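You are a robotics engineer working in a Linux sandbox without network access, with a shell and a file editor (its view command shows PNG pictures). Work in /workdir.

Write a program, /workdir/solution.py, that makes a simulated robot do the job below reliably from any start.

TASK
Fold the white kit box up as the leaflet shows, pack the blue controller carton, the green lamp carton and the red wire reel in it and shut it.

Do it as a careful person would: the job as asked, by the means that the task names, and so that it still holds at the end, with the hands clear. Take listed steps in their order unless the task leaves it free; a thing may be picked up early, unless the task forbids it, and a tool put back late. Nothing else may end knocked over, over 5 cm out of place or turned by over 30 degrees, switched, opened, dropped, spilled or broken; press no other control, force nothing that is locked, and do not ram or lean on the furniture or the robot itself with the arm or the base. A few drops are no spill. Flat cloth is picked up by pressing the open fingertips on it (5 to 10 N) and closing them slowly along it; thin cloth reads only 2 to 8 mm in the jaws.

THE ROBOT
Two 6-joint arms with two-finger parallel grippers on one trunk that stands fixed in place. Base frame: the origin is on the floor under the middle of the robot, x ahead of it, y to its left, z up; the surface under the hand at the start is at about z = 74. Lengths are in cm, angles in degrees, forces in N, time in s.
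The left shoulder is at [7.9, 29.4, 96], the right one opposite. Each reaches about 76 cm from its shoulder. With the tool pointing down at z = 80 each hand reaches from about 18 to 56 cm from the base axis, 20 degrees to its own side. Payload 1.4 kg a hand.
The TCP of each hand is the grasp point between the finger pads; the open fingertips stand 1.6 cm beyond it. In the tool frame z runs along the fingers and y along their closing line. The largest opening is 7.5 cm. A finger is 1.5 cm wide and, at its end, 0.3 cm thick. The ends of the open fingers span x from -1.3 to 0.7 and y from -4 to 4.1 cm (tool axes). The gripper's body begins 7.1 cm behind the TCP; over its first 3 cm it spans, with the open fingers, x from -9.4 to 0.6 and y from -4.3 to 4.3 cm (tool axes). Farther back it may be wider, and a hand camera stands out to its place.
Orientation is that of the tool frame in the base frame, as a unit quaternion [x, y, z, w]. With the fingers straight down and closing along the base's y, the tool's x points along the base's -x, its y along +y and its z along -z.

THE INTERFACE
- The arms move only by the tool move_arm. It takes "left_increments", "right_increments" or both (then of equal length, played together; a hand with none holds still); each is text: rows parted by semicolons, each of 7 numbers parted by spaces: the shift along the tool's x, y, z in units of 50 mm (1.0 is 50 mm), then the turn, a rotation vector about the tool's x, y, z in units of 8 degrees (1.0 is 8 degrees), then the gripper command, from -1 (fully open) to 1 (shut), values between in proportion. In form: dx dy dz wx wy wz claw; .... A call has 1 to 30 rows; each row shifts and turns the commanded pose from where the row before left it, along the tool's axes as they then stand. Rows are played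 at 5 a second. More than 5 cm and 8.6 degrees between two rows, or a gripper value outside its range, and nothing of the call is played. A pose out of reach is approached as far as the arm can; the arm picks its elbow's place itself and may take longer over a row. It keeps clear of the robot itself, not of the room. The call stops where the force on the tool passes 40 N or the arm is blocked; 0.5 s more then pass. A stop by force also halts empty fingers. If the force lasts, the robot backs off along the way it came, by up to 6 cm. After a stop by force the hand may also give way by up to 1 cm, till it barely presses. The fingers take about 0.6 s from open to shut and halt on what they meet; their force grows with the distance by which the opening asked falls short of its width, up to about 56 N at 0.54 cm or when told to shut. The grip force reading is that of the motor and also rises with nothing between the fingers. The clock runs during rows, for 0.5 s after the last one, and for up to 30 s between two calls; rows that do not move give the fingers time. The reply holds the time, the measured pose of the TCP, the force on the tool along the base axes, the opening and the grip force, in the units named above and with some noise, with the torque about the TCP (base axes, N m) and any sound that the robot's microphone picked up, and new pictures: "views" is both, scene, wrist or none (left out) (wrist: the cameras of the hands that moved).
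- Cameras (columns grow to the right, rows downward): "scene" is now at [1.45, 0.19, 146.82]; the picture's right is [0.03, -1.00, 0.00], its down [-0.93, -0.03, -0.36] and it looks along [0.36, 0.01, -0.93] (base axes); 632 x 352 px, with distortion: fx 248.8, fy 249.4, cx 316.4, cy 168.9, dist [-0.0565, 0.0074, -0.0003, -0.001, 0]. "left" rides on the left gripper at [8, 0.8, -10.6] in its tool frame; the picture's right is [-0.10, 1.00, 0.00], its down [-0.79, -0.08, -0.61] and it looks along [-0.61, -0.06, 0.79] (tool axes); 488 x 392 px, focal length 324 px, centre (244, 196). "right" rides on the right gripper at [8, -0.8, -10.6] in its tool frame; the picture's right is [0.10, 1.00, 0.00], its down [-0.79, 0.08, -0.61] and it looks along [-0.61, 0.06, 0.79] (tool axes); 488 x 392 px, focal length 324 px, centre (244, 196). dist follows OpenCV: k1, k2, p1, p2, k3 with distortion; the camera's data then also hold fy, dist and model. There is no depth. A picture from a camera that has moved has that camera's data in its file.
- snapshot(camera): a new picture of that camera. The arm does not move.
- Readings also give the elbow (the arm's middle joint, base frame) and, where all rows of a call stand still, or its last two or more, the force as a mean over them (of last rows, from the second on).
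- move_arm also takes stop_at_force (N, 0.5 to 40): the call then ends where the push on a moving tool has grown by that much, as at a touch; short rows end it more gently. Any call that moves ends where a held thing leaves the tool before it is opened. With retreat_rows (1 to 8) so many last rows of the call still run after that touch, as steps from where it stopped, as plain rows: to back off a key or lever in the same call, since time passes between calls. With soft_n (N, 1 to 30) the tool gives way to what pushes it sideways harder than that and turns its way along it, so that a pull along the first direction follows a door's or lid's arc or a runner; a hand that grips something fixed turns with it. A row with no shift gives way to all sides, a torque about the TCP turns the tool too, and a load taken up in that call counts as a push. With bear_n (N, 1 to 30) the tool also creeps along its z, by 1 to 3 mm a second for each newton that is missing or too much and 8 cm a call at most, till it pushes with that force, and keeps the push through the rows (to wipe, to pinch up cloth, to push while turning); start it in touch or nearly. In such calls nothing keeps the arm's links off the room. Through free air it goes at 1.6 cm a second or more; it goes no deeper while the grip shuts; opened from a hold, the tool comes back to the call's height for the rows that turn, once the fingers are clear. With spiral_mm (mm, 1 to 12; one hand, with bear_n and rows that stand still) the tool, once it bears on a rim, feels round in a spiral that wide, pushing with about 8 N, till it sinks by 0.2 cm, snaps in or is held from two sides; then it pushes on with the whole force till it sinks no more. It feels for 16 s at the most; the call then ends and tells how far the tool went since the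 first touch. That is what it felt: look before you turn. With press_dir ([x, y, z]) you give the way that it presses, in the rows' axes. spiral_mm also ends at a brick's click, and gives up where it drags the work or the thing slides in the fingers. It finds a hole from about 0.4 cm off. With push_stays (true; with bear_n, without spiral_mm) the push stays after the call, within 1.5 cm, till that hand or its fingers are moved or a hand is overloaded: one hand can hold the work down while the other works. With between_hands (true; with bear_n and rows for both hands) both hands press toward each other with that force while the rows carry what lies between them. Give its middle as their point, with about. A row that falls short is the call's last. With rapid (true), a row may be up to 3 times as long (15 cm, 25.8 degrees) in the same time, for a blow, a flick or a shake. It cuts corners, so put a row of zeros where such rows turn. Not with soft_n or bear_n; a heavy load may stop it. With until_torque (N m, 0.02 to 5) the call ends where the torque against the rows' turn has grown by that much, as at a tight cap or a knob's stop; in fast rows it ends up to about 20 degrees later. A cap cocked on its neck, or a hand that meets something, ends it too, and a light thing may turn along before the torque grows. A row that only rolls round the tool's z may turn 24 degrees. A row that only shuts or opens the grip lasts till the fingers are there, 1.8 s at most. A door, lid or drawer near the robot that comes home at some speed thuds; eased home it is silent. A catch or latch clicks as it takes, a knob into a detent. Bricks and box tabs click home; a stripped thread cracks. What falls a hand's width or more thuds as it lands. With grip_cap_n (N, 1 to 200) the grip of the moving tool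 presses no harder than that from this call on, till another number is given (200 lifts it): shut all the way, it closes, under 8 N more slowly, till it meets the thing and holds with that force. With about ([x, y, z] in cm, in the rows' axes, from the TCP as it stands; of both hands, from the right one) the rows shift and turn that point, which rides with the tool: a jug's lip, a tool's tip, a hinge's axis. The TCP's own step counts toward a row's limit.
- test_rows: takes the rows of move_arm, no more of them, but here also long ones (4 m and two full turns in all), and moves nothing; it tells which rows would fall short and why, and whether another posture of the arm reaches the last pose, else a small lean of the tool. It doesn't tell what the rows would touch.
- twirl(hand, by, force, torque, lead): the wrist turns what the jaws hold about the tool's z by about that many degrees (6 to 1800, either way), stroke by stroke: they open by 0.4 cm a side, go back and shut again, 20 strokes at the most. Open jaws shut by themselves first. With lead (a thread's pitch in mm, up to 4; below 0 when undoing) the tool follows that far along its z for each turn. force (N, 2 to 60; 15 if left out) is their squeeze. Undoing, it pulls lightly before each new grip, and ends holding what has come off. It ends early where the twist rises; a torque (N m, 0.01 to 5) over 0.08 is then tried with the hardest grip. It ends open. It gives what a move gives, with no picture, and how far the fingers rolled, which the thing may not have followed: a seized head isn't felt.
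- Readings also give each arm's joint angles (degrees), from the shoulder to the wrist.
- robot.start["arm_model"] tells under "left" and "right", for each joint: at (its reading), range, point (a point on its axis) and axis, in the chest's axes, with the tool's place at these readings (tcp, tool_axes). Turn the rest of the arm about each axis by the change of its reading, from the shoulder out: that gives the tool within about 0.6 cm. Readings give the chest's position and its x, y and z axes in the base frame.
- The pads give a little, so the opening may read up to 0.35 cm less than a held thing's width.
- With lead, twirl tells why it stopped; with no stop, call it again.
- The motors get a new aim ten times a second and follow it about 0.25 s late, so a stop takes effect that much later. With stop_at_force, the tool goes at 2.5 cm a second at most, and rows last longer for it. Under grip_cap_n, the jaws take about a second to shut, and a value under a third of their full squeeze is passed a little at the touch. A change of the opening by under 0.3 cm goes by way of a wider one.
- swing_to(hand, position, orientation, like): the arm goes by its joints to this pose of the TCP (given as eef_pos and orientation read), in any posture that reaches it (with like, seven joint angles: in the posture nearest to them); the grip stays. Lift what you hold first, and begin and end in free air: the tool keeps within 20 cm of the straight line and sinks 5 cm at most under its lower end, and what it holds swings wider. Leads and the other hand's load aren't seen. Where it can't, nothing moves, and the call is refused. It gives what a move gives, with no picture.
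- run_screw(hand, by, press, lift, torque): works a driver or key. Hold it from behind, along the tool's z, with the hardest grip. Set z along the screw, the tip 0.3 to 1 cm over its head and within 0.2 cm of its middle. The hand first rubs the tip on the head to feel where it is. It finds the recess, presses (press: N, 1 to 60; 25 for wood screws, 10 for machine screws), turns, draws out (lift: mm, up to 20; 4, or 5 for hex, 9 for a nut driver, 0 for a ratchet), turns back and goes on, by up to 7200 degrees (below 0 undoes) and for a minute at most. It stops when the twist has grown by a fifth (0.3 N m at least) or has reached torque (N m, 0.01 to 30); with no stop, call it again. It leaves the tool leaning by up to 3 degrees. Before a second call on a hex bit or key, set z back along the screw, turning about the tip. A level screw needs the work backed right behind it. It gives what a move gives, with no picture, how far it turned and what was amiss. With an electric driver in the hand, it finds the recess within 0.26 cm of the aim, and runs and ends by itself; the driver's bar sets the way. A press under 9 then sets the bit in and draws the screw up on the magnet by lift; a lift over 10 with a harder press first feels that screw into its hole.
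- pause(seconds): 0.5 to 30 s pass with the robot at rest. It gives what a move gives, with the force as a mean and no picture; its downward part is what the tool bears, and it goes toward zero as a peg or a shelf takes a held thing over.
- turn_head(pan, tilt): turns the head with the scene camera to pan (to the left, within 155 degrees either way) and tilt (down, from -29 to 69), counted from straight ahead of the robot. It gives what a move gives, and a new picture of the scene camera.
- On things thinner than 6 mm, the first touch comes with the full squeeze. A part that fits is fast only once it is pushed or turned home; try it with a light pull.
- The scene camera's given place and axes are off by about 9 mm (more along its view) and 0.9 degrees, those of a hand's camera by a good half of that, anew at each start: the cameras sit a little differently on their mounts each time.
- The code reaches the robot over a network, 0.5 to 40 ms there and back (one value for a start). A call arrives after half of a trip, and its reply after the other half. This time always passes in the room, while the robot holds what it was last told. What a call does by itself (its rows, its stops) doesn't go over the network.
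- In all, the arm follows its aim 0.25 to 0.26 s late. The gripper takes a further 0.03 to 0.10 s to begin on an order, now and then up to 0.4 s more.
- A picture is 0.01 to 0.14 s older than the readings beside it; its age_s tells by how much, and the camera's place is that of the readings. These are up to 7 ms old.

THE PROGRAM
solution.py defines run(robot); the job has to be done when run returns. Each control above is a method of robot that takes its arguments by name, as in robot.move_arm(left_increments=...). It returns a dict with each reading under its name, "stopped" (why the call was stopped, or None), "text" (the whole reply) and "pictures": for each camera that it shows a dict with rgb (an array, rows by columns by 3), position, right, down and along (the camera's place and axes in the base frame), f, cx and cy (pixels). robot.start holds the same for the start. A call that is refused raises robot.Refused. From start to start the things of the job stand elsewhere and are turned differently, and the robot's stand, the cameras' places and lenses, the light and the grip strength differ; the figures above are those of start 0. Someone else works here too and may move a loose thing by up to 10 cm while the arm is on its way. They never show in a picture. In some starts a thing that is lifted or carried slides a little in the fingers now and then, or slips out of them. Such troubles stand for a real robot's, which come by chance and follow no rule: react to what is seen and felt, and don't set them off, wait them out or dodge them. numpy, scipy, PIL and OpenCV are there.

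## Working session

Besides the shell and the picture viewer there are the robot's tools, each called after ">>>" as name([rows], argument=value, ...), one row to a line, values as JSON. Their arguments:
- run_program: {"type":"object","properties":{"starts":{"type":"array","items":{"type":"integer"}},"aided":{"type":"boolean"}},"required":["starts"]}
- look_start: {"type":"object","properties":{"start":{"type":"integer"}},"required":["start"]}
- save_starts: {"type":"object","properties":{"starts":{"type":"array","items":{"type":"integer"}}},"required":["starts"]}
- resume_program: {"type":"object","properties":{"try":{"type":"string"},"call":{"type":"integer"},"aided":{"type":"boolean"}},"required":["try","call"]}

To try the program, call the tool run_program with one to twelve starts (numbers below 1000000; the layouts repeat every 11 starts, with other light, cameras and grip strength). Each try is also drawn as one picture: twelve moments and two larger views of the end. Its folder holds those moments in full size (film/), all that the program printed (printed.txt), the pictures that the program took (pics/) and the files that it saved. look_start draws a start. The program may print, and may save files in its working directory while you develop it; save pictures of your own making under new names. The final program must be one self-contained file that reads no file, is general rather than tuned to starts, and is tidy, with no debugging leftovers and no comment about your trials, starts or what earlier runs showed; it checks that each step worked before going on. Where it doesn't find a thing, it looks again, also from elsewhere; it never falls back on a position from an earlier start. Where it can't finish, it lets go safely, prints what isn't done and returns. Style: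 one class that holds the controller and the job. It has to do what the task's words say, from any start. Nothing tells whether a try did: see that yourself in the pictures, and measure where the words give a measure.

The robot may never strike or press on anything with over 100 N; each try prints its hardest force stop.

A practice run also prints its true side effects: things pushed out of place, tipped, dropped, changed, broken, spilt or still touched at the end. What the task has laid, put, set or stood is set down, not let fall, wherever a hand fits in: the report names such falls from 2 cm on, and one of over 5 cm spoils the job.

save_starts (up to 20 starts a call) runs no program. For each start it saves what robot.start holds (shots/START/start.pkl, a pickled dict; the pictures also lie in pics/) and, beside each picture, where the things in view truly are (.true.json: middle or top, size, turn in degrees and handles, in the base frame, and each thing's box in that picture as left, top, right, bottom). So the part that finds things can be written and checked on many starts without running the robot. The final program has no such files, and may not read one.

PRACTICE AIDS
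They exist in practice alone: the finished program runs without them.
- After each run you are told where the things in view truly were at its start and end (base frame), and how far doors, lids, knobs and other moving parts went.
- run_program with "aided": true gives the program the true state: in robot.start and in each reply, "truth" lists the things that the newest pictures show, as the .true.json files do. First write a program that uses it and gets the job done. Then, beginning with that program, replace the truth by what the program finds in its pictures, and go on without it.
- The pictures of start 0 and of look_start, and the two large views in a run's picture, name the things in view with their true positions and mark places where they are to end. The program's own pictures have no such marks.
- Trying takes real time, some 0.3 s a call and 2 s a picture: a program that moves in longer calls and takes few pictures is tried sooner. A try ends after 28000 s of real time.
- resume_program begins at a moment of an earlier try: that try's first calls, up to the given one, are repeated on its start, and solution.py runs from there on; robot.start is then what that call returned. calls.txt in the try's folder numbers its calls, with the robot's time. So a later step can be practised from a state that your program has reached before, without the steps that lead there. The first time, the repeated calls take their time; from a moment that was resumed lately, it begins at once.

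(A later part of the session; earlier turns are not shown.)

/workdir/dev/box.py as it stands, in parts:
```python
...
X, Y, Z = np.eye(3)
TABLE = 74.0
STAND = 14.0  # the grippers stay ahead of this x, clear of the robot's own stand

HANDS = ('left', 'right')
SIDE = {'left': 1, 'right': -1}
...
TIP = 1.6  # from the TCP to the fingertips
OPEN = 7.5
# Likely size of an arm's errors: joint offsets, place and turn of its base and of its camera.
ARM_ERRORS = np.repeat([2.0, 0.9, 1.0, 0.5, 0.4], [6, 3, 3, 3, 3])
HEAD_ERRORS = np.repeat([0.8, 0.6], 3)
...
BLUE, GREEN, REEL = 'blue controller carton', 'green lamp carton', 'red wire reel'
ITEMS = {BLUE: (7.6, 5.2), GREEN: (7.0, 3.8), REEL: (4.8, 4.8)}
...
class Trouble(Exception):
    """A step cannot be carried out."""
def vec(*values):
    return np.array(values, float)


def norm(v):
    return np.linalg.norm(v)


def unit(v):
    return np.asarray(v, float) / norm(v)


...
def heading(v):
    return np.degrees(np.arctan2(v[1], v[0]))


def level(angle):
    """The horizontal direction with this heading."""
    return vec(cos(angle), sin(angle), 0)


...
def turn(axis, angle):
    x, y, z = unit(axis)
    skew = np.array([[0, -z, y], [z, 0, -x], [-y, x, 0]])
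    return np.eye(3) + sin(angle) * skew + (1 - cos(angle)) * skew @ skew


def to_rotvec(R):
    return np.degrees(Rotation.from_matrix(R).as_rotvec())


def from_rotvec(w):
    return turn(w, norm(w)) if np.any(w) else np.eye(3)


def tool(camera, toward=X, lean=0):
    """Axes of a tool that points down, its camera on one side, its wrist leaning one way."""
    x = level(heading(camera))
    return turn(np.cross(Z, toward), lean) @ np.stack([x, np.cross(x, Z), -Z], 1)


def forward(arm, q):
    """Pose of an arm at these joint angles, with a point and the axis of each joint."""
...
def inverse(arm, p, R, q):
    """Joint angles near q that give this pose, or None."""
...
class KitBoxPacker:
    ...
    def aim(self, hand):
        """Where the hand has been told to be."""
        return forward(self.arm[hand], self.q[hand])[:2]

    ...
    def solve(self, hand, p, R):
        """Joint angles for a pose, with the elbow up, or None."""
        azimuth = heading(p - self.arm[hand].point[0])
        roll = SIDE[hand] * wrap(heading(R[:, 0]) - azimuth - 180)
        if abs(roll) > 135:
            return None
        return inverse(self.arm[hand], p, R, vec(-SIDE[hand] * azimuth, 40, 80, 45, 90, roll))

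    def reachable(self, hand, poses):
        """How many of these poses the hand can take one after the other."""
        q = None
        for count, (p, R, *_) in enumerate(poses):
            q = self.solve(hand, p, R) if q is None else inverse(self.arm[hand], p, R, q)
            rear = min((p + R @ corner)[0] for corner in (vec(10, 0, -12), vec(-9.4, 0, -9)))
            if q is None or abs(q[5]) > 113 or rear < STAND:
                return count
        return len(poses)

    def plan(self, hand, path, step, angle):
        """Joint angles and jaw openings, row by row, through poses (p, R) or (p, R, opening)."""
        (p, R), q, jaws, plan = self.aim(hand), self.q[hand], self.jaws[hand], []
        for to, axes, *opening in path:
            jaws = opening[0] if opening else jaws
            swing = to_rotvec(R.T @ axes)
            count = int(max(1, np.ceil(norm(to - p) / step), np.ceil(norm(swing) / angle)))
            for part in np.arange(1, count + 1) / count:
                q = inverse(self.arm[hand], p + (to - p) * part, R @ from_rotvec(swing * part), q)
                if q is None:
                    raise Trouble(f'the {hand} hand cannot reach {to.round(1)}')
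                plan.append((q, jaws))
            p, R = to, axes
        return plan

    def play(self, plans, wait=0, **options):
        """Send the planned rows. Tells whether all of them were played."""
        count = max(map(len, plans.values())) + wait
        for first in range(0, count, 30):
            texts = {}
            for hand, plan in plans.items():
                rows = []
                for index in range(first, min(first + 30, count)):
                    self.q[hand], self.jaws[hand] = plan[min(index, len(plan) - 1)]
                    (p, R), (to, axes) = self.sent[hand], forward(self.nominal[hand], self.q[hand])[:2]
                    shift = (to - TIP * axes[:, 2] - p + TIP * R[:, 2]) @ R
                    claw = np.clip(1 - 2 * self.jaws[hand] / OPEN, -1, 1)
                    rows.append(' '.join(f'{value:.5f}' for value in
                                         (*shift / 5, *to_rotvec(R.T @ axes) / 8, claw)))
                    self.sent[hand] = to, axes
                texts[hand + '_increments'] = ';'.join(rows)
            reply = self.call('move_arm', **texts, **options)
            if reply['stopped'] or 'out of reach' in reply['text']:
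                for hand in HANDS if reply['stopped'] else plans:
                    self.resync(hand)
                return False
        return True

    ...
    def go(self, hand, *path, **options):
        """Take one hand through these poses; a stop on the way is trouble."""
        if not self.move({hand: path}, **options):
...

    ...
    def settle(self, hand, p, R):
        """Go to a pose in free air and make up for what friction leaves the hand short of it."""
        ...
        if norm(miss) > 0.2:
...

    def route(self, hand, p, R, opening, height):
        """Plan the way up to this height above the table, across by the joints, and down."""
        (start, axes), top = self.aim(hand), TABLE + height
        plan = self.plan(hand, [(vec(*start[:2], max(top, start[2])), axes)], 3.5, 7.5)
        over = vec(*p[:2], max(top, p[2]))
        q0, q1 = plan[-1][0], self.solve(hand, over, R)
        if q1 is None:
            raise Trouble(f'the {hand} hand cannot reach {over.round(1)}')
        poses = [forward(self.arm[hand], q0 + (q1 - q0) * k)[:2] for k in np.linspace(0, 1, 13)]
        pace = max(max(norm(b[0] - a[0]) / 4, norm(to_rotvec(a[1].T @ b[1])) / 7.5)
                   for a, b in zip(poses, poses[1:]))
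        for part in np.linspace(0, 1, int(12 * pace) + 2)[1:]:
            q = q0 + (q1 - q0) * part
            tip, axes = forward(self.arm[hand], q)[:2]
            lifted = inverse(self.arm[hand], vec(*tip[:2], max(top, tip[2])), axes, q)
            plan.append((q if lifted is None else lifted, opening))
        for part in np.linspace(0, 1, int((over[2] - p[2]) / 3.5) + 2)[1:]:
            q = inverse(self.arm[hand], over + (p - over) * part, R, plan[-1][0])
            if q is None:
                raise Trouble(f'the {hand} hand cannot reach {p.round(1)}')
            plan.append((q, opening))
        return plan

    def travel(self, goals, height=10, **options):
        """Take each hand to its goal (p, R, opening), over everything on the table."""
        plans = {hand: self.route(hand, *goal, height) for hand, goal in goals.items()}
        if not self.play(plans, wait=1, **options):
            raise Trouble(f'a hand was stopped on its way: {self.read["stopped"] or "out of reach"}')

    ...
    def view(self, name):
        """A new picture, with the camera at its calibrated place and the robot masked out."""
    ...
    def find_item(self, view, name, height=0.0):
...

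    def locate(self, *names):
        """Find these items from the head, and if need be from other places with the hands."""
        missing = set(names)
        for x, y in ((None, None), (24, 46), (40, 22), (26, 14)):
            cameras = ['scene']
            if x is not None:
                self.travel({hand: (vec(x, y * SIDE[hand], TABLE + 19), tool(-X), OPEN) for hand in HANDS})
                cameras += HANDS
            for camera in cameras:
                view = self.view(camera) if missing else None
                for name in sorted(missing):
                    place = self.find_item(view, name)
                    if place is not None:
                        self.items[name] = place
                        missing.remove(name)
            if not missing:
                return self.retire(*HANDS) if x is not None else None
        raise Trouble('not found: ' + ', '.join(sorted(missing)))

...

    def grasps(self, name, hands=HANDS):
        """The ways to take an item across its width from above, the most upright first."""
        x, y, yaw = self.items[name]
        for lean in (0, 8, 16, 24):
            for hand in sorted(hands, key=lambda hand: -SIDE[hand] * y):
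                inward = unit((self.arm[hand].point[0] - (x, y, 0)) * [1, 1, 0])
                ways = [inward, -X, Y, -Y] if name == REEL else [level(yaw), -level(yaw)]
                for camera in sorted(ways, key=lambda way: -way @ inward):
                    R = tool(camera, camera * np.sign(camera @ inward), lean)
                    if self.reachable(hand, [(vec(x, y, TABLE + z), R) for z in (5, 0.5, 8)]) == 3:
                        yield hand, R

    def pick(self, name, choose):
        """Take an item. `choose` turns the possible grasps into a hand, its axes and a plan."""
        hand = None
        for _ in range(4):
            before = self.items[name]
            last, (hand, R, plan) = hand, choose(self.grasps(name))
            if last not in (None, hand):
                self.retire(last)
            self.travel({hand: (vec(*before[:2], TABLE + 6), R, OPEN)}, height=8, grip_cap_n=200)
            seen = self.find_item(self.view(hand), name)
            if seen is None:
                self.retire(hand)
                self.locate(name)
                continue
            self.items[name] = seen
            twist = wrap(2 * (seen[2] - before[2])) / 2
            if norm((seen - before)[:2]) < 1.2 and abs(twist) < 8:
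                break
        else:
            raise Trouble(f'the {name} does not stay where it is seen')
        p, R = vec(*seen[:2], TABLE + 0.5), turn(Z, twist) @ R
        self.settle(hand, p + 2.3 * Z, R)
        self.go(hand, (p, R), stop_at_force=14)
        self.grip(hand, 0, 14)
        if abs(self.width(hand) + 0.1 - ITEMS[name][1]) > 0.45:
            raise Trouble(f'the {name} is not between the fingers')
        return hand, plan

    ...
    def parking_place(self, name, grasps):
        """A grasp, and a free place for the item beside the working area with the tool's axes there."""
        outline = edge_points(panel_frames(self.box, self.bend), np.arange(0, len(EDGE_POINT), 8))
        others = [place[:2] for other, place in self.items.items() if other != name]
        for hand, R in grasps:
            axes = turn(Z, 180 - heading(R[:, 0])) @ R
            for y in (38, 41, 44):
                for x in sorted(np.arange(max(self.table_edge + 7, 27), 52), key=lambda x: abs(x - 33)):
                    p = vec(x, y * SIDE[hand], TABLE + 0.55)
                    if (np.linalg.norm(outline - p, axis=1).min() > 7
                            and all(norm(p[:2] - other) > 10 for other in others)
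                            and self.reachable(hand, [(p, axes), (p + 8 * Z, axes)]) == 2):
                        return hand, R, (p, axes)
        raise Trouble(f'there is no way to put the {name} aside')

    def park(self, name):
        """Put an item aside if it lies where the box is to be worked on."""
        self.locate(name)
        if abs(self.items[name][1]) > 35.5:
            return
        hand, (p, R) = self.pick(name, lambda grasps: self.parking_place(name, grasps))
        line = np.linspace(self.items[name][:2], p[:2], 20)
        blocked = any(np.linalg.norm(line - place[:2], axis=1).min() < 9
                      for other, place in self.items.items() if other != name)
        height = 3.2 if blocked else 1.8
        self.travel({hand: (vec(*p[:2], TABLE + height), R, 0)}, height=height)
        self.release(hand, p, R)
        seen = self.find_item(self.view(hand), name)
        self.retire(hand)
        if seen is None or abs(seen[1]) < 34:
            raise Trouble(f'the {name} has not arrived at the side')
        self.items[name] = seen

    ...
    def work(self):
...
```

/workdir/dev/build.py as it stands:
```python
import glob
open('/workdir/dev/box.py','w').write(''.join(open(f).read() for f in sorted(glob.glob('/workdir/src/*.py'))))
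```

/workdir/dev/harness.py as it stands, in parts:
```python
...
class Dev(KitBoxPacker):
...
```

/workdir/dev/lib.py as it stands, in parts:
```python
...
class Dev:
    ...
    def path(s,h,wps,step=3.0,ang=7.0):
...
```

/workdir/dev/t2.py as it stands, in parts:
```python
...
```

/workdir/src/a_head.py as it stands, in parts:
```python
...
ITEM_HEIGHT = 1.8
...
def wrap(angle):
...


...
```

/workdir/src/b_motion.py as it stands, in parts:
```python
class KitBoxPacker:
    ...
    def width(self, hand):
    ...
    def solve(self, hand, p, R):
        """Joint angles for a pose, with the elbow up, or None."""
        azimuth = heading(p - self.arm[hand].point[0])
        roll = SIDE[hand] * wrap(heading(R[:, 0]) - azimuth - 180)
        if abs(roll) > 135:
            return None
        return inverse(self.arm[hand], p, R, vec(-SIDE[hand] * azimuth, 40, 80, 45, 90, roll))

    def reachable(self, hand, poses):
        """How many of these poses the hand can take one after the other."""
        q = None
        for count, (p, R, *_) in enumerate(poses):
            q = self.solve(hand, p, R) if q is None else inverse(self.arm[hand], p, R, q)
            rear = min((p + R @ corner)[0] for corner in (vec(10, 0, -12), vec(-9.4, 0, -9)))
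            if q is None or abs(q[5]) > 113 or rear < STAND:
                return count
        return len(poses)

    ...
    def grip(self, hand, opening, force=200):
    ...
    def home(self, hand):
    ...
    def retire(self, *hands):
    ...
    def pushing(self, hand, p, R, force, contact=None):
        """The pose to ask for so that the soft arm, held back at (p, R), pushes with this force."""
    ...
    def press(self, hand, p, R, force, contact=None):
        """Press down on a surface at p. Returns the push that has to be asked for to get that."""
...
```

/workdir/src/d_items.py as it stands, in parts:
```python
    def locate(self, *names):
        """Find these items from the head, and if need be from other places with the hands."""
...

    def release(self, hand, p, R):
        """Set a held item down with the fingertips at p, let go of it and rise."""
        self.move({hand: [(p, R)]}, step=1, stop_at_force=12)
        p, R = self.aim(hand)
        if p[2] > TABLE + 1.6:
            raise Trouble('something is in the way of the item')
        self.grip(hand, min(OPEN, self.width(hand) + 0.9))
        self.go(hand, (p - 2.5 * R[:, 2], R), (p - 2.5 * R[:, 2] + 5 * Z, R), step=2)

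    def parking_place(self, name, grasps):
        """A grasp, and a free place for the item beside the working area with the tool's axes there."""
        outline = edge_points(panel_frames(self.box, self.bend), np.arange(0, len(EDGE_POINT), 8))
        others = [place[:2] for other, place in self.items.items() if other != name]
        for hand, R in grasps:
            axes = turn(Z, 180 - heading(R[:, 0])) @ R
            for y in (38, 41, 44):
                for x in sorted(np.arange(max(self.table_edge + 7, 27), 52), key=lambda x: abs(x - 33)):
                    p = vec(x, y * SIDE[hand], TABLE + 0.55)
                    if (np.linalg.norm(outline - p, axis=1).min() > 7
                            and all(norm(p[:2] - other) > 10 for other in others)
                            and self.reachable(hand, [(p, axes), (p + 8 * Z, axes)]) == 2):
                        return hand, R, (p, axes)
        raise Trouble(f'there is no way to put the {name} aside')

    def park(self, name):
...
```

```bash
cd /workdir
python3 - <<'E'
s=open('src/a_head.py').read()
s=s.replace("STAND = 14.0  # the grippers stay ahead of this x, clear of the robot's own stand\n","STAND = 16.7  # the grippers stay ahead of this x, clear of the robot's own stand\n")
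s=s.replace("OPEN = 7.5\n","OPEN = 7.5\nHAND_CORNERS = np.array([(9.7, 0, -12), (-9.4, 0, -9), (0, 6.5, -10), (0, -6.5, -10)])\n")
open('src/a_head.py','w').write(s)
s=open('src/b_motion.py').read()
s=s.replace("""            rear = min((p + R @ corner)[0] for corner in (vec(10, 0, -12), vec(-9.4, 0, -9)))
            if q is None or abs(q[5]) > 113 or rear < STAND:""","""            if q is None or abs(q[5]) > 113 or p[0] + (HAND_CORNERS @ R[0]).min() < STAND:""")
a=s.index("    def plan("); b=s.index("    def play(")
s=s[:a]+'''    def plan(self, hand, path, step=3.5, angle=7.5, after=None):
        """Joint angles and jaw openings, row by row, through poses (p, R) or (p, R, opening)."""
        q, jaws = after or (self.q[hand], self.jaws[hand])
        (p, R), plan = forward(self.arm[hand], q)[:2], []
        for to, axes, *opening in path:
            jaws = opening[0] if opening else jaws
            swing = to_rotvec(R.T @ axes)
            count = int(max(1, np.ceil(norm(to - p) / step), np.ceil(norm(swing) / angle)))
            for part in np.arange(1, count + 1) / count:
                q = inverse(self.arm[hand], p + (to - p) * part, R @ from_rotvec(swing * part), q)
                if q is None:
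                    raise Trouble(f'the {hand} hand cannot reach {to.round(1)}')
                plan.append((q, jaws))
            p, R = to, axes
        return plan

'''+s[b:]
a=s.index("    def route("); b=s.index("    def travel(")
s=s[:a]+'''    def route(self, hand, p, R, opening, height):
        """Plan the way up to this height above the table, across by the joints, and down."""
        def above(point, x=0):
            return vec(max(x, point[0]), point[1], max(TABLE + height, point[2]))

        start, axes = self.aim(hand)
        plan = self.plan(hand, [(above(start), axes), (above(start, STAND + 11), axes)])
        first, last = plan[-1][0], self.solve(hand, above(p, STAND + 11), R)
        if last is None:
            raise Trouble(f'the {hand} hand cannot reach {above(p).round(1)}')
        poses = [forward(self.arm[hand], q)[:2] for q in np.linspace(first, last, 13)]
        pace = max(max(norm(b[0] - a[0]) / 4, norm(to_rotvec(a[1].T @ b[1])) / 7.5)
                   for a, b in zip(poses, poses[1:]))
        for q in np.linspace(first, last, int(12 * pace) + 2)[1:]:
            tip, axes = forward(self.arm[hand], q)[:2]
            lifted = inverse(self.arm[hand], above(tip), axes, q)
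            plan.append((q if lifted is None else lifted, opening))
        return plan + self.plan(hand, [(above(p), R), (p, R)], after=plan[-1])

'''+s[b:]
open('src/b_motion.py','w').write(s)
s=open('src/d_items.py').read()
a=s.index("    def grasps("); b=s.index("    def pick(")
s=s[:a]+'''    def grasps(self, name):
        """The ways to take an item across its width, the most upright first.

        Each is a hand, its axes, and its axes when the item lies level between the fingers.
        """
        x, y, yaw = self.items[name]
        for tilt in (0, 13):
            for lean in (0, 8, -8, 16, -16, 24, -24):
                for hand in sorted(HANDS, key=lambda hand: -SIDE[hand] * y):
                    inward = unit((self.arm[hand].point[0] - (x, y, 0)) * [1, 1, 0])
                    ways = [inward, -X, Y, -Y] if name == REEL else [level(yaw), -level(yaw)]
                    for camera in sorted(ways, key=lambda way: -way @ inward):
                        flat = tool(camera, camera, lean)
                        R = turn(camera, tilt * np.sign(camera[1])) @ flat
                        if self.reachable(hand, [(vec(x, y, TABLE + z), R) for z in (5, 0.5, 8)]) == 3:
                            yield hand, R, flat

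'''+s[b:]
s=s.replace("""        p, R = vec(*seen[:2], TABLE + 0.5), turn(Z, twist) @ R
        self.settle(hand, p + 2.3 * Z, R)
        self.go(hand, (p, R), stop_at_force=14)""","""        opening = min(OPEN, ITEMS[name][1] + 2.3)
        p, R = vec(*seen[:2], TABLE + 0.45 + 0.8 * abs(R[2, 1]) * opening / 2), turn(Z, twist) @ R
        self.go(hand, (p + 3.5 * Z, R, opening))
        self.settle(hand, p + 2.3 * Z, R)
        self.go(hand, (p, R), stop_at_force=14)""")
s=s.replace("""        for hand, R in grasps:
            axes = turn(Z, 180 - heading(R[:, 0])) @ R
""","""        for hand, R, flat in grasps:
            axes = turn(Z, 180 - heading(flat[:, 0])) @ flat
""")
s=s.replace("""        self.travel({hand: (vec(*p[:2], TABLE + height), R, 0)}, height=height)
""","""        self.travel({hand: (vec(*p[:2], TABLE + height), R, 0)}, height=height)
""")
s=s.replace("((None, None), (24, 46), (40, 22), (26, 14))","((None, None), (28, 46), (42, 22), (28, 14))")
open('src/d_items.py','w').write(s)
E
cat > solution.py <<'E'
import sys; sys.path.insert(0,'/workdir/dev')
from harness import *
def run(robot):
    s=Dev(robot); s.work()
E
python3 dev/build.py; python3 dev/t2.py
```

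```text
0  | blue [ 48.  29. 101.] l cam101 lean0 | gree [ 54. -12.  55.] r cam-125 lean8 | red  [  38.  -16. -119.] r cam-156 lean0
1  | blue [  41.   30. -129.] l cam-129 lean0 | gree [ 28. -29. 153.] r cam153 lean0 | red  [  38.  -25. -120.] r cam-171 lean0
2  | blue [  22.   28. -149.] l cam-149 lean16 | gree [  21.  -29. -104.] r cam-104 lean13 | red  [ 54. -27. -81.] r cam-90 lean0
3  | blue [  37.   26. -105.] l cam-105 lean0 | gree [ 40. -21. -94.] r cam-94 lean0 | red  [ 55. -15. -40.] r cam90 lean0
4  | blue [47. 44. 15.] l cam-165 lean0 | gree [ 42. -18. -95.] r cam-95 lean0 | red  [ 57. -15.  71.] r cam90 lean0
5  | blue [37. 39. 71.] l cam-109 lean0 | gree [ 32. -10. 168.] r cam168 lean0 | red  [ 46. -23. -59.] r cam-169 lean0
6  | blue [ 36.  17. 165.] l cam165 lean0 | gree [  50.  -24. -169.] r cam-169 lean0 | red  [ 25. -31. -29.] r cam90 lean0
7  | blue [34. 22. 58.] l cam-122 lean0 | gree [ 30. -11.  61.] r cam-119 lean0 | red  [ 38. -33. 127.] r cam174 lean0
8  | blue [  22.    1. -106.] l cam74 lean16 | gree [ 51. -18.  44.] r cam-136 lean0 | red  [  32.  -12. -117.] r cam-144 lean0
9  | blue [ 35.  11. 138.] l cam138 lean0 | gree [ 34.   0. 168.] l cam168 lean0 | red  [ 30. -31.  76.] r cam177 lean0
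10  | blue [  24.   26. -136.] l cam-136 lean0 | gree [  32.  -44. -171.] r cam-171 lean0 | red  [  44.  -38. -107.] r cam167 lean0
```

>>> run_program(starts=[2], aided=true)

```text
start 2: the program ran to its end; ended at 124 s after 63 calls; force stops 0; side effects: none; picture: runs/048_start2/film.png
truly, at the start (base frame, cm): white kit box middle [37.2, 7.1, 74.1], turned -94.0 degrees; blue controller carton middle [22.4, 28.5, 74.9], turned -149.0 degrees; white kit box inside top [37.4, 7.1, 74.3], turned -94.0 degrees; green lamp carton middle [21.4, -28.6, 74.9], turned -104.0 degrees; red wire reel middle [54.5, -27.0, 74.9], turned -81.0 degrees; white kit box front wall middle [28.0, 7.7, 74.1], turned to -0.0 degrees (shut 90.0, open 0.0); white kit box wall top middle [25.1, 7.8, 74.1], turned to -0.0 degrees (shut 90.0, open 0.0); white kit box left front ear middle [28.7, 18.8, 74.1], turned to -0.0 degrees (shut 90.0, open 0.0); white kit box inner wall middle [22.3, 8.0, 74.1], turned to -0.0 degrees (shut 90.0, open 0.0); white kit box right front ear middle [27.3, -3.5, 74.1], turned to -0.0 degrees (shut 90.0, open 0.0); white kit box right side middle [36.5, -4.1, 74.1], turned to -0.0 degrees (shut 90.0, open 0.0); white kit box left side middle [37.9, 18.3, 74.1], turned to -0.0 degrees (shut 90.0, open 0.0); white kit box back wall middle [46.4, 6.5, 74.1], turned to -0.0 degrees (shut 90.0, open 0.0); white kit box right back ear middle [45.7, -4.7, 74.1], turned to 0.0 degrees (shut 90.0, open 0.0); white kit box left back ear middle [47.1, 17.7, 74.1], turned to 0.0 degrees (shut 90.0, open 0.0); white kit box lid middle [55.1, 6.0, 74.1], turned to -0.0 degrees (shut 90.0, open 0.0)
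truly, at the end (base frame, cm): white kit box middle [37.2, 7.1, 74.1], turned -94.0 degrees; blue controller carton middle [22.4, 28.5, 74.9], turned -149.0 degrees; white kit box inside top [37.4, 7.1, 74.3], turned -94.0 degrees; green lamp carton middle [21.4, -28.6, 74.9], turned -104.0 degrees; red wire reel middle [54.5, -27.0, 74.9], turned -81.0 degrees; white kit box left front ear middle [28.7, 18.8, 74.1], turned to -0.0 degrees (shut 90.0, open 0.0); white kit box left side middle [37.9, 18.3, 74.1], turned to -0.0 degrees (shut 90.0, open 0.0); white kit box right front ear middle [27.3, -3.5, 74.1], turned to -0.0 degrees (shut 90.0, open 0.0); white kit box left back ear middle [47.1, 17.7, 74.1], turned to 0.0 degrees (shut 90.0, open 0.0); white kit box right side middle [36.5, -4.1, 74.1], turned to -0.0 degrees (shut 90.0, open 0.0); white kit box front wall middle [28.0, 7.7, 74.1], turned to -0.0 degrees (shut 90.0, open 0.0); white kit box wall top middle [25.1, 7.8, 74.1], turned to -0.0 degrees (shut 90.0, open 0.0); white kit box inner wall middle [22.3, 8.0, 74.1], turned to -0.0 degrees (shut 90.0, open 0.0); white kit box right back ear middle [45.7, -4.7, 74.1], turned to 0.0 degrees (shut 90.0, open 0.0); white kit box left lid wing middle [56.0, 16.0, 74.1], turned to 0.0 degrees (shut 90.0, open 0.0); white kit box back wall middle [46.4, 6.5, 74.1], turned to -0.0 degrees (shut 90.0, open 0.0)
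truly, parts that move: white kit box front wall turns from 90 (shut) to 0 (open) degrees: -0 at the start, -0 to -0 on the way, -0 at the end; white kit box wall top turns from 90 (shut) to 0 (open) degrees: -0 at the start, -0 to -0 on the way, -0 at the end; white kit box left front ear turns from 90 (shut) to 0 (open) degrees: -0 at the start, -0 to -0 on the way, -0 at the end; white kit box inner wall turns from 90 (shut) to 0 (open) degrees: -0 at the start, -0 to -0 on the way, -0 at the end; white kit box right front ear turns from 90 (shut) to 0 (open) degrees: -0 at the start, -0 to -0 on the way, -0 at the end; white kit box right side turns from 90 (shut) to 0 (open) degrees: -0 at the start, -0 to -0 on the way, -0 at the end; white kit box left side turns from 90 (shut) to 0 (open) degrees: -0 at the start, -0 to -0 on the way, -0 at the end; white kit box back wall turns from 90 (shut) to 0 (open) degrees: -0 at the start, -0 to -0 on the way, -0 at the end
FAILED the right hand was stopped: out of reach
```

```bash
cd /workdir; cat runs/048*/log.txt | cut -c1-250
```

```text
3 survey box [ 37.6   6.3 -93.9] err [ 0.4 -0.8  0.1]  edge 20.0 leaflet 70.5
34 calibrated box [ 37.8   6.8 -94. ] err [ 0.6 -0.3 -0. ]  14 tips [2, 2] 56s [ 0.8 -0.  -0.2 -4.2  1.4 -1.7] [-1.2  0.6  0.3 -0.7 -2.7 -0.3]
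35 item blue s [23.4 28.3 28.3] err [ 1.  -0.2 -2.7]
35 item gree s [ 21.9 -29.1  73.4] err [ 0.5 -0.5 -2.6]
35 item red  s [ 55.  -27.5   0. ] err [ 0.5 -0.5  0. ]
36 item gree s [ 21.9 -29.1  73.4] err [ 0.5 -0.5 -2.6]
38 item gree r [ 21.6 -28.9  75. ] err [ 0.2 -0.3 -1. ]
39   ! right hand out of reach, approached as far as the arm can: row 1 (row 1: the arm would meet the robot's body; short by 1.6 cm and 1.0 degrees)
39 TROUBLE the right hand was stopped: out of reach ['park', 'pick', 'go']
39 prepare r[ 36.9 -13.6   5.4] F[0 1 2] w6.1  box [37.2, 7.1, 74.1] -94.0 0
44 item gree s [ 21.9 -29.1  73.5] err [ 0.5 -0.5 -2.5]
46 item gree r [ 21.6 -28.8  74.8] err [ 0.2 -0.2 -1.2]
47   ! right hand out of reach, approached as far as the arm can: row 1 (row 1: the arm would meet the robot's body; short by 0.9 cm and 1.0 degrees)
47 TROUBLE the right hand was stopped: out of reach ['park', 'pick', 'go']
47 prepare r[ 36.6 -13.5   5.1] F[0 0 0] w6.1  box [37.2, 7.1, 74.1] -94.0 0
52 item gree s [ 21.9 -29.1  73.4] err [ 0.5 -0.5 -2.6]
54 item gree r [ 21.6 -28.8  75.1] err [ 0.2 -0.2 -0.9]
55   ! right hand out of reach, approached as far as the arm can: row 1 (row 1: the arm would meet the robot's body; short by 1.6 cm and 1.0 degrees)
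55 TROUBLE the right hand was stopped: out of reach ['park', 'pick', 'go']
55 prepare r[ 37.  -13.5   5.3] F[0 0 1] w6.1  box [37.2, 7.1, 74.1] -94.0 0
60 item gree s [ 21.9 -29.1  73.4] err [ 0.5 -0.5 -2.6]
62 item gree r [ 21.6 -28.8  75. ] err [ 0.2 -0.2 -1. ]
63   ! right hand out of reach, approached as far as the arm can: row 1 (row 1: the arm would meet the robot's body; short by 1.2 cm and 1.0 degrees)
63 TROUBLE the right hand was stopped: out of reach ['park', 'pick', 'go']
63 prepare r[ 36.6 -13.5   5.1] F[1 1 1] w6.1  box [37.2, 7.1, 74.1] -94.0 0
63 FAILED 513, in persist
    return action(*arguments)
  File "/workdir/dev/harness.py", line 56, in logged
    try: return action(*a)
                ~~~~~~^^^^
  File "/workdir/dev/box.py", line 1001, in park
    hand, (p, R) = self.pick(name, lambda grasps: self.parking_place(name, grasps))
                   ~~~~~~~~~^^^^^^^^^^^^^^^^^^^^^^^^^^^^^^^^^^^^^^^^^^^^^^^^^^^^^^^
  File "/workdir/dev/box.py", line 964, in pick
    self.go(hand, (p + 3.5 * Z, R, opening))
    ~~~~~~~^^^^^^^^^^^^^^^^^^^^^^^^^^^^^^^^^
  File "/workdir/dev/box.py", line 451, in go
    raise Trouble(f'the {hand} hand was stopped: {self.read["stopped"] or "out of reach"}')
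box.Trouble: the right hand was stopped: out of reach
```

```bash
cd /workdir
python3 - <<'E'
s=open('src/a_head.py').read()
s=s.replace("STAND = 16.7 ","STAND = 17.2 ")
s=s.replace("HAND_CORNERS = np.array([(9.7, 0, -12), (-9.4, 0, -9), (0, 6.5, -10), (0, -6.5, -10)])\n","")
open('src/a_head.py','w').write(s)
s=open('src/b_motion.py').read()
a=s.index("    def reachable("); b=s.index("    def plan(")
s=s[:a]+'''    def reachable(self, hand, poses, opening=0.0):
        """How many of these poses the hand can take one after the other, clear of the stand."""
        corners = np.array([(x, way * (opening / 2 + y), z) for way in (1, -1) for x, y, z in
                            ((0.6, 0.3, 0), (0.6, 2.6, -8.7), (-9.4, 2.6, -8.7), (7.5, 0, -12))])
        q = None
        for count, (p, R, *_) in enumerate(poses):
            q = self.solve(hand, p, R) if q is None else inverse(self.arm[hand], p, R, q)
            if q is None or abs(q[5]) > 113:
                return count
            if p[0] < STAND + 14 and any(tip[0] + (corners @ axes[0]).min() < STAND for tip, axes in
                                         ((p, R), forward(self.nominal[hand], q)[:2])):
                return count
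        return len(poses)

'''+s[b:]
open('src/b_motion.py','w').write(s)
s=open('src/d_items.py').read()
a=s.index("    def grasps("); b=s.index("    def release(")
s=s[:a]+'''    def grasps(self, name):
        """The hands and axes that can take an item across its width, the most upright first."""
        x, y, yaw = self.items[name]
        for lean in (0, 8, -8, 16, -16):
            for hand in sorted(HANDS, key=lambda hand: -SIDE[hand] * y):
                inward = unit((self.arm[hand].point[0] - (x, y, 0)) * [1, 1, 0])
                ways = [inward, -X, Y, -Y] if name == REEL else [level(yaw), -level(yaw)]
                for camera in sorted(ways, key=lambda way: -way @ inward):
                    R = tool(camera, camera, lean)
                    if self.reachable(hand, [(vec(x, y, TABLE + z), R) for z in (5, 0.5, 8)], OPEN) == 3:
                        yield hand, R

    def draw_in(self, name):
        """Press on an item that lies too near or too far for a grasp and slide it into reach."""
        p = vec(*self.items[name][:2], TABLE + ITEM_HEIGHT)
        hand = 'left' if p[1] > 0 else 'right'
        way = unit((self.home(hand)[0] + 6 * X - p) * [1, 1, 0]) if p[0] > 35 else X
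        for lean in (0, 15, 30):
            for camera in (-X, -Y * SIDE[hand]):
                R = tool(camera, way, lean)
                if self.reachable(hand, [(p + 6 * Z, R), (p, R), (p + 7 * way, R)]) == 3:
                    self.travel({hand: (p + 2 * Z, R, 0)}, height=7, grip_cap_n=200)
                    asked = self.press(hand, p, R, 7)
                    self.go(hand, *[self.pushing(hand, p + k * way, R, -asked * Z) for k in range(1, 8)])
                    self.go(hand, (p + 7 * way + Z, R), step=0.3)
                    return self.retire(hand)
        raise Trouble(f'the {name} is out of reach')

    def pick(self, name, choose):
        """Take an item. `choose` turns the possible grasps into a hand, its axes and a plan."""
        hand = None
        for _ in range(5):
            before, last = self.items[name], hand
            choice = choose(self.grasps(name))
            hand = choice and choice[0]
            if last not in (None, hand):
                self.retire(last)
            if choice is None:
                self.draw_in(name)
                self.locate(name)
                continue
            hand, R, plan = choice
            self.travel({hand: (vec(*before[:2], TABLE + 6), R, OPEN)}, height=8, grip_cap_n=200)
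            seen = self.find_item(self.view(hand), name)
            if seen is None:
                self.retire(hand)
                self.locate(name)
                continue
            self.items[name] = seen
            twist = wrap(2 * (seen[2] - before[2])) / 2
            if norm((seen - before)[:2]) < 1.2 and abs(twist) < 8:
                break
        else:
            raise Trouble(f'the {name} cannot be taken')
        p, R = vec(*seen[:2], TABLE + 0.45), turn(Z, twist) @ R
        self.settle(hand, p + 2.3 * Z, R)
        self.go(hand, (p, R), stop_at_force=14)
        self.grip(hand, 0, 14)
        if abs(self.width(hand) + 0.1 - ITEMS[name][1]) > 0.45:
            raise Trouble(f'the {name} is not between the fingers')
        return hand, plan

'''+s[b:]
s=s.replace("""        for hand, R, flat in grasps:
            axes = turn(Z, 180 - heading(flat[:, 0])) @ flat
""","""        for hand, R in grasps:
            axes = turn(Z, 180 - heading(R[:, 0])) @ R
""").replace("""        raise Trouble(f'there is no way to put the {name} aside')
""","""        return None
""")
open('src/d_items.py','w').write(s)
E
python3 dev/build.py; python3 dev/t2.py | grep NONE
```

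```text
2  | blue [  22.   28. -149.] NONE | gree [  21.  -29. -104.] NONE | red  [ 54. -27. -81.] r cam-90 lean0
8  | blue [  22.    1. -106.] NONE | gree [ 51. -18.  44.] r cam-136 lean0 | red  [  32.  -12. -117.] r cam-144 lean0
```

>>> run_program(starts=[2,7,9], aided=true)

```text
start 2: the program ran to its end; ended at 272 s after 137 calls; force stops 0; side effects: none; picture: runs/049_start2/film.png
truly, at the start (base frame, cm): white kit box middle [37.2, 7.1, 74.1], turned -94.0 degrees; blue controller carton middle [22.4, 28.5, 74.9], turned -149.0 degrees; white kit box inside top [37.4, 7.1, 74.3], turned -94.0 degrees; green lamp carton middle [21.4, -28.6, 74.9], turned -104.0 degrees; red wire reel middle [54.5, -27.0, 74.9], turned -81.0 degrees; white kit box front wall middle [28.0, 7.7, 74.1], turned to -0.0 degrees (shut 90.0, open 0.0); white kit box wall top middle [25.1, 7.8, 74.1], turned to -0.0 degrees (shut 90.0, open 0.0); white kit box left front ear middle [28.7, 18.8, 74.1], turned to -0.0 degrees (shut 90.0, open 0.0); white kit box inner wall middle [22.3, 8.0, 74.1], turned to -0.0 degrees (shut 90.0, open 0.0); white kit box right front ear middle [27.3, -3.5, 74.1], turned to -0.0 degrees (shut 90.0, open 0.0); white kit box right side middle [36.5, -4.1, 74.1], turned to -0.0 degrees (shut 90.0, open 0.0); white kit box left side middle [37.9, 18.3, 74.1], turned to -0.0 degrees (shut 90.0, open 0.0); white kit box back wall middle [46.4, 6.5, 74.1], turned to -0.0 degrees (shut 90.0, open 0.0); white kit box right back ear middle [45.7, -4.7, 74.1], turned to 0.0 degrees (shut 90.0, open 0.0); white kit box left back ear middle [47.1, 17.7, 74.1], turned to 0.0 degrees (shut 90.0, open 0.0); white kit box lid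 middle [55.1, 6.0, 74.1], turned to -0.0 degrees (shut 90.0, open 0.0)
truly, at the end (base frame, cm): white kit box middle [35.5, 1.2, 74.2], turned -89.0 degrees; blue controller carton middle [32.2, 37.7, 74.9], turned -178.0 degrees; white kit box inside top [35.7, 1.2, 74.3], turned -89.0 degrees; green lamp carton middle [32.8, -37.7, 74.9], turned -178.0 degrees; red wire reel middle [42.6, -37.6, 74.9], turned -170.0 degrees; white kit box left side middle [35.3, 12.4, 74.2], turned to 0.2 degrees (shut 90.0, open 0.0); white kit box left front ear middle [26.1, 12.3, 74.2], turned to 0.0 degrees (shut 90.0, open 0.0); white kit box right side middle [35.7, -10.0, 74.2], turned to 0.2 degrees (shut 90.0, open 0.0); white kit box right front ear middle [26.4, -10.1, 74.2], turned to 0.0 degrees (shut 90.0, open 0.0); white kit box left back ear middle [44.5, 12.6, 74.2], turned to 0.1 degrees (shut 90.0, open 0.0); white kit box right back ear middle [44.8, -9.8, 74.2], turned to 0.2 degrees (shut 90.0, open 0.0); white kit box left lid wing middle [53.6, 11.6, 74.2], turned to 0.0 degrees (shut 90.0, open 0.0); white kit box front wall middle [26.3, 1.1, 74.2], turned to 0.0 degrees (shut 90.0, open 0.0); white kit box wall top middle [23.4, 1.0, 74.2], turned to 0.0 degrees (shut 90.0, open 0.0); white kit box right lid wing middle [53.9, -8.6, 74.2], turned to 0.1 degrees (shut 90.0, open 0.0); white kit box inner wall middle [20.5, 1.0, 74.2], turned to 0.0 degrees (shut 90.0, open 0.0)
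truly, parts that move: white kit box front wall turns from 90 (shut) to 0 (open) degrees: -0 at the start, -0 to -0 on the way, 0 at the end; white kit box wall top turns from 90 (shut) to 0 (open) degrees: -0 at the start, -0 to -0 on the way, 0 at the end; white kit box left front ear turns from 90 (shut) to 0 (open) degrees: -0 at the start, -0 to -0 on the way, 0 at the end; white kit box inner wall turns from 90 (shut) to 0 (open) degrees: -0 at the start, -0 to -0 on the way, 0 at the end; white kit box right front ear turns from 90 (shut) to 0 (open) degrees: -0 at the start, -0 to -0 on the way, 0 at the end; white kit box right side turns from 90 (shut) to 0 (open) degrees: -0 at the start, -0 to 0.2 on the way, 0.2 at the end; white kit box left side turns from 90 (shut) to 0 (open) degrees: -0 at the start, -0 to 0.2 on the way, 0.2 at the end; white kit box back wall turns from 90 (shut) to 0 (open) degrees: -0 at the start, -0 to -0 on the way, -0 at the end

start 7: the program ran to its end; ended at 541 s after 313 calls; force stops 0; side effects: none; picture: runs/049_start7/film.png
truly, at the start (base frame, cm): white kit box middle [49.0, -3.1, 74.1], turned -178.0 degrees; blue controller carton middle [34.0, 22.0, 74.9], turned 58.0 degrees; white kit box inside top [49.0, -3.2, 74.3], turned -178.0 degrees; green lamp carton middle [30.5, -11.0, 74.9], turned 61.0 degrees; red wire reel middle [38.3, -33.2, 74.9], turned 127.0 degrees; white kit box right lid wing middle [39.4, -21.6, 74.1], turned to 0.0 degrees (shut 90.0, open 0.0); white kit box right back ear middle [38.1, -12.6, 74.1], turned to 0.0 degrees (shut 90.0, open 0.0); white kit box lid middle [49.5, -21.0, 74.1], turned to -0.0 degrees (shut 90.0, open 0.0); white kit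 box right side middle [37.8, -3.4, 74.1], turned to -0.0 degrees (shut 90.0, open 0.0); white kit box back wall middle [49.3, -12.3, 74.1], turned to -0.0 degrees (shut 90.0, open 0.0); white kit box lid flap middle [49.7, -29.2, 74.1], turned to 0.0 degrees (shut 90.0, open 0.0); white kit box right front ear middle [37.6, 5.9, 74.1], turned to -0.0 degrees (shut 90.0, open 0.0); white kit box left lid wing middle [59.6, -21.0, 74.1], turned to 0.0 degrees (shut 90.0, open 0.0); white kit box left back ear middle [60.5, -11.9, 74.1], turned to 0.0 degrees (shut 90.0, open 0.0); white kit box wall top middle [48.7, 9.0, 74.1], turned to -0.0 degrees (shut 90.0, open 0.0); white kit box inner wall middle [48.6, 11.9, 74.1], turned to -0.0 degrees (shut 90.0, open 0.0)
truly, at the end (base frame, cm): white kit box middle [35.5, 0.1, 74.1], turned -93.0 degrees; blue controller carton middle [32.2, 38.2, 74.9], turned 1.0 degrees; white kit box inside top [35.7, 0.1, 74.3], turned -93.0 degrees; green lamp carton middle [41.2, -40.8, 74.9], turned 1.0 degrees; red wire reel middle [32.1, -37.6, 74.9], turned 133.0 degrees; white kit box left front ear middle [27.0, 11.9, 74.2], turned to 0.1 degrees (shut 90.0, open 0.0); white kit box right side middle [34.9, -11.1, 74.2], turned to 0.0 degrees (shut 90.0, open 0.0); white kit box left side middle [36.2, 11.3, 74.1], turned to -0.0 degrees (shut 90.0, open 0.0); white kit box right front ear middle [25.6, -10.5, 74.2], turned to 0.1 degrees (shut 90.0, open 0.0); white kit box right back ear middle [44.0, -11.6, 74.2], turned to 0.2 degrees (shut 90.0, open 0.0); white kit box left back ear middle [45.4, 10.8, 74.2], turned to 0.3 degrees (shut 90.0, open 0.0); white kit box right lid wing middle [53.1, -11.1, 74.2],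 turned to 0.1 degrees (shut 90.0, open 0.0); white kit box front wall middle [26.3, 0.7, 74.2], turned to 0.0 degrees (shut 90.0, open 0.0); white kit box left lid wing middle [54.4, 9.1, 74.2], turned to 0.1 degrees (shut 90.0, open 0.0); white kit box wall top middle [23.5, 0.9, 74.2], turned to 0.4 degrees (shut 90.0, open 0.0); white kit box inner wall middle [20.6, 1.0, 74.2], turned to -0.0 degrees (shut 90.0, open 0.0)
truly, parts that move: white kit box right lid wing turns from 90 (shut) to 0 (open) degrees: 0 at the start, 0 to 0.1 on the way, 0.1 at the end; white kit box right back ear turns from 90 (shut) to 0 (open) degrees: 0 at the start, 0 to 0.2 on the way, 0.2 at the end; white kit box lid turns from 90 (shut) to 0 (open) degrees: -0 at the start, -0 to -0 on the way, 0 at the end; white kit box right side turns from 90 (shut) to 0 (open) degrees: -0 at the start, -0 to 0.2 on the way, 0 at the end; white kit box back wall turns from 90 (shut) to 0 (open) degrees: -0 at the start, -0 to -0 on the way, 0 at the end; white kit box lid flap turns from 90 (shut) to 0 (open) degrees: 0 at the start, 0 to 0 on the way, 0 at the end; white kit box right front ear turns from 90 (shut) to 0 (open) degrees: -0 at the start, -0 to 0.1 on the way, 0.1 at the end; white kit box left lid wing turns from 90 (shut) to 0 (open) degrees: 0 at the start, 0 to 0.2 on the way, 0.1 at the end

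start 9: the program ran to its end; ended at 183 s after 92 calls; force stops 0; side effects: none; picture: runs/049_start9/film.png
truly, at the start (base frame, cm): white kit box middle [52.8, -9.4, 74.1], turned -26.0 degrees; blue controller carton middle [35.3, 11.2, 74.9], turned 138.0 degrees; white kit box inside top [52.9, -9.2, 74.3], turned -26.0 degrees; green lamp carton middle [34.2, 0.1, 74.9], turned 168.0 degrees; red wire reel middle [30.2, -31.0, 74.9], turned 76.0 degrees; white kit box left front ear middle [38.6, -12.7, 74.1], turned to -0.0 degrees (shut 90.0, open 0.0); white kit box inner wall middle [46.1, -22.8, 74.1], turned to -0.0 degrees (shut 90.0, open 0.0); white kit box wall top middle [47.4, -20.2, 74.1], turned to -0.0 degrees (shut 90.0, open 0.0); white kit box front wall middle [48.7, -17.6, 74.1], turned to -0.0 degrees (shut 90.0, open 0.0); white kit box left side middle [42.7, -4.4, 74.1], turned to -0.0 degrees (shut 90.0, open 0.0); white kit box right front ear middle [58.7, -22.6, 74.1], turned to -0.0 degrees (shut 90.0, open 0.0); white kit box left back ear middle [46.8, 3.8, 74.1], turned to 0.0 degrees (shut 90.0, open 0.0); white kit box right side middle [62.8, -14.3, 74.1], turned to -0.0 degrees (shut 90.0, open 0.0); white kit box back wall middle [56.9, -1.1, 74.1], turned to -0.0 degrees (shut 90.0, open 0.0); white kit box right back ear middle [66.9, -6.1, 74.1], turned to 0.0 degrees (shut 90.0, open 0.0); white kit box left lid wing middle [51.8, 11.5, 74.1], turned to 0.0 degrees (shut 90.0, open 0.0)
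truly, at the end (base frame, cm): white kit box middle [52.7, -9.4, 74.1], turned -26.0 degrees; blue controller carton middle [35.3, 11.2, 74.9], turned 138.0 degrees; white kit box inside top [52.8, -9.2, 74.3], turned -26.0 degrees; green lamp carton middle [34.2, 0.1, 74.9], turned 168.0 degrees; red wire reel middle [30.2, -31.0, 74.9], turned 76.0 degrees; white kit box left lid wing middle [51.7, 11.4, 74.2], turned to 0.0 degrees (shut 90.0, open 0.0); white kit box left back ear middle [46.7, 3.8, 74.2], turned to 0.0 degrees (shut 90.0, open 0.0); white kit box lid middle [60.6, 6.7, 74.2], turned to -0.0 degrees (shut 90.0, open 0.0); white kit box back wall middle [56.8, -1.1, 74.2], turned to 0.0 degrees (shut 90.0, open 0.0); white kit box lid flap middle [64.2, 14.1, 74.2], turned to 0.0 degrees (shut 90.0, open 0.0); white kit box left side middle [42.6, -4.4, 74.2], turned to 0.0 degrees (shut 90.0, open 0.0); white kit box right lid wing middle [69.8, 2.6, 74.2], turned to -0.0 degrees (shut 90.0, open 0.0); white kit box inner wall middle [46.1, -22.8, 74.1], turned to 0.0 degrees (shut 90.0, open 0.0); white kit box right back ear middle [66.8, -6.1, 74.2], turned to 0.0 degrees (shut 90.0, open 0.0); white kit box left front ear middle [38.6, -12.8, 74.2], turned to 0.0 degrees (shut 90.0, open 0.0); white kit box wall top middle [47.4, -20.3, 74.1], turned to 0.0 degrees (shut 90.0, open 0.0)
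truly, parts that move: white kit box left front ear turns from 90 (shut) to 0 (open) degrees: -0 at the start, -0 to -0 on the way, 0 at the end; white kit box inner wall turns from 90 (shut) to 0 (open) degrees: -0 at the start, -0 to -0 on the way, 0 at the end; white kit box wall top turns from 90 (shut) to 0 (open) degrees: -0 at the start, -0 to -0 on the way, 0 at the end; white kit box front wall turns from 90 (shut) to 0 (open) degrees: -0 at the start, -0 to -0 on the way, -0 at the end; white kit box left side turns from 90 (shut) to 0 (open) degrees: -0 at the start, -0 to -0 on the way, 0 at the end; white kit box right front ear turns from 90 (shut) to 0 (open) degrees: -0 at the start, -0 to -0 on the way, 0 at the end; white kit box left back ear turns from 90 (shut) to 0 (open) degrees: 0 at the start, 0 to 0 on the way, 0 at the end; white kit box right side turns from 90 (shut) to 0 (open) degrees: -0 at the start, -0 to -0 on the way, 0 at the end
FAILED the red wire reel cannot be taken
```

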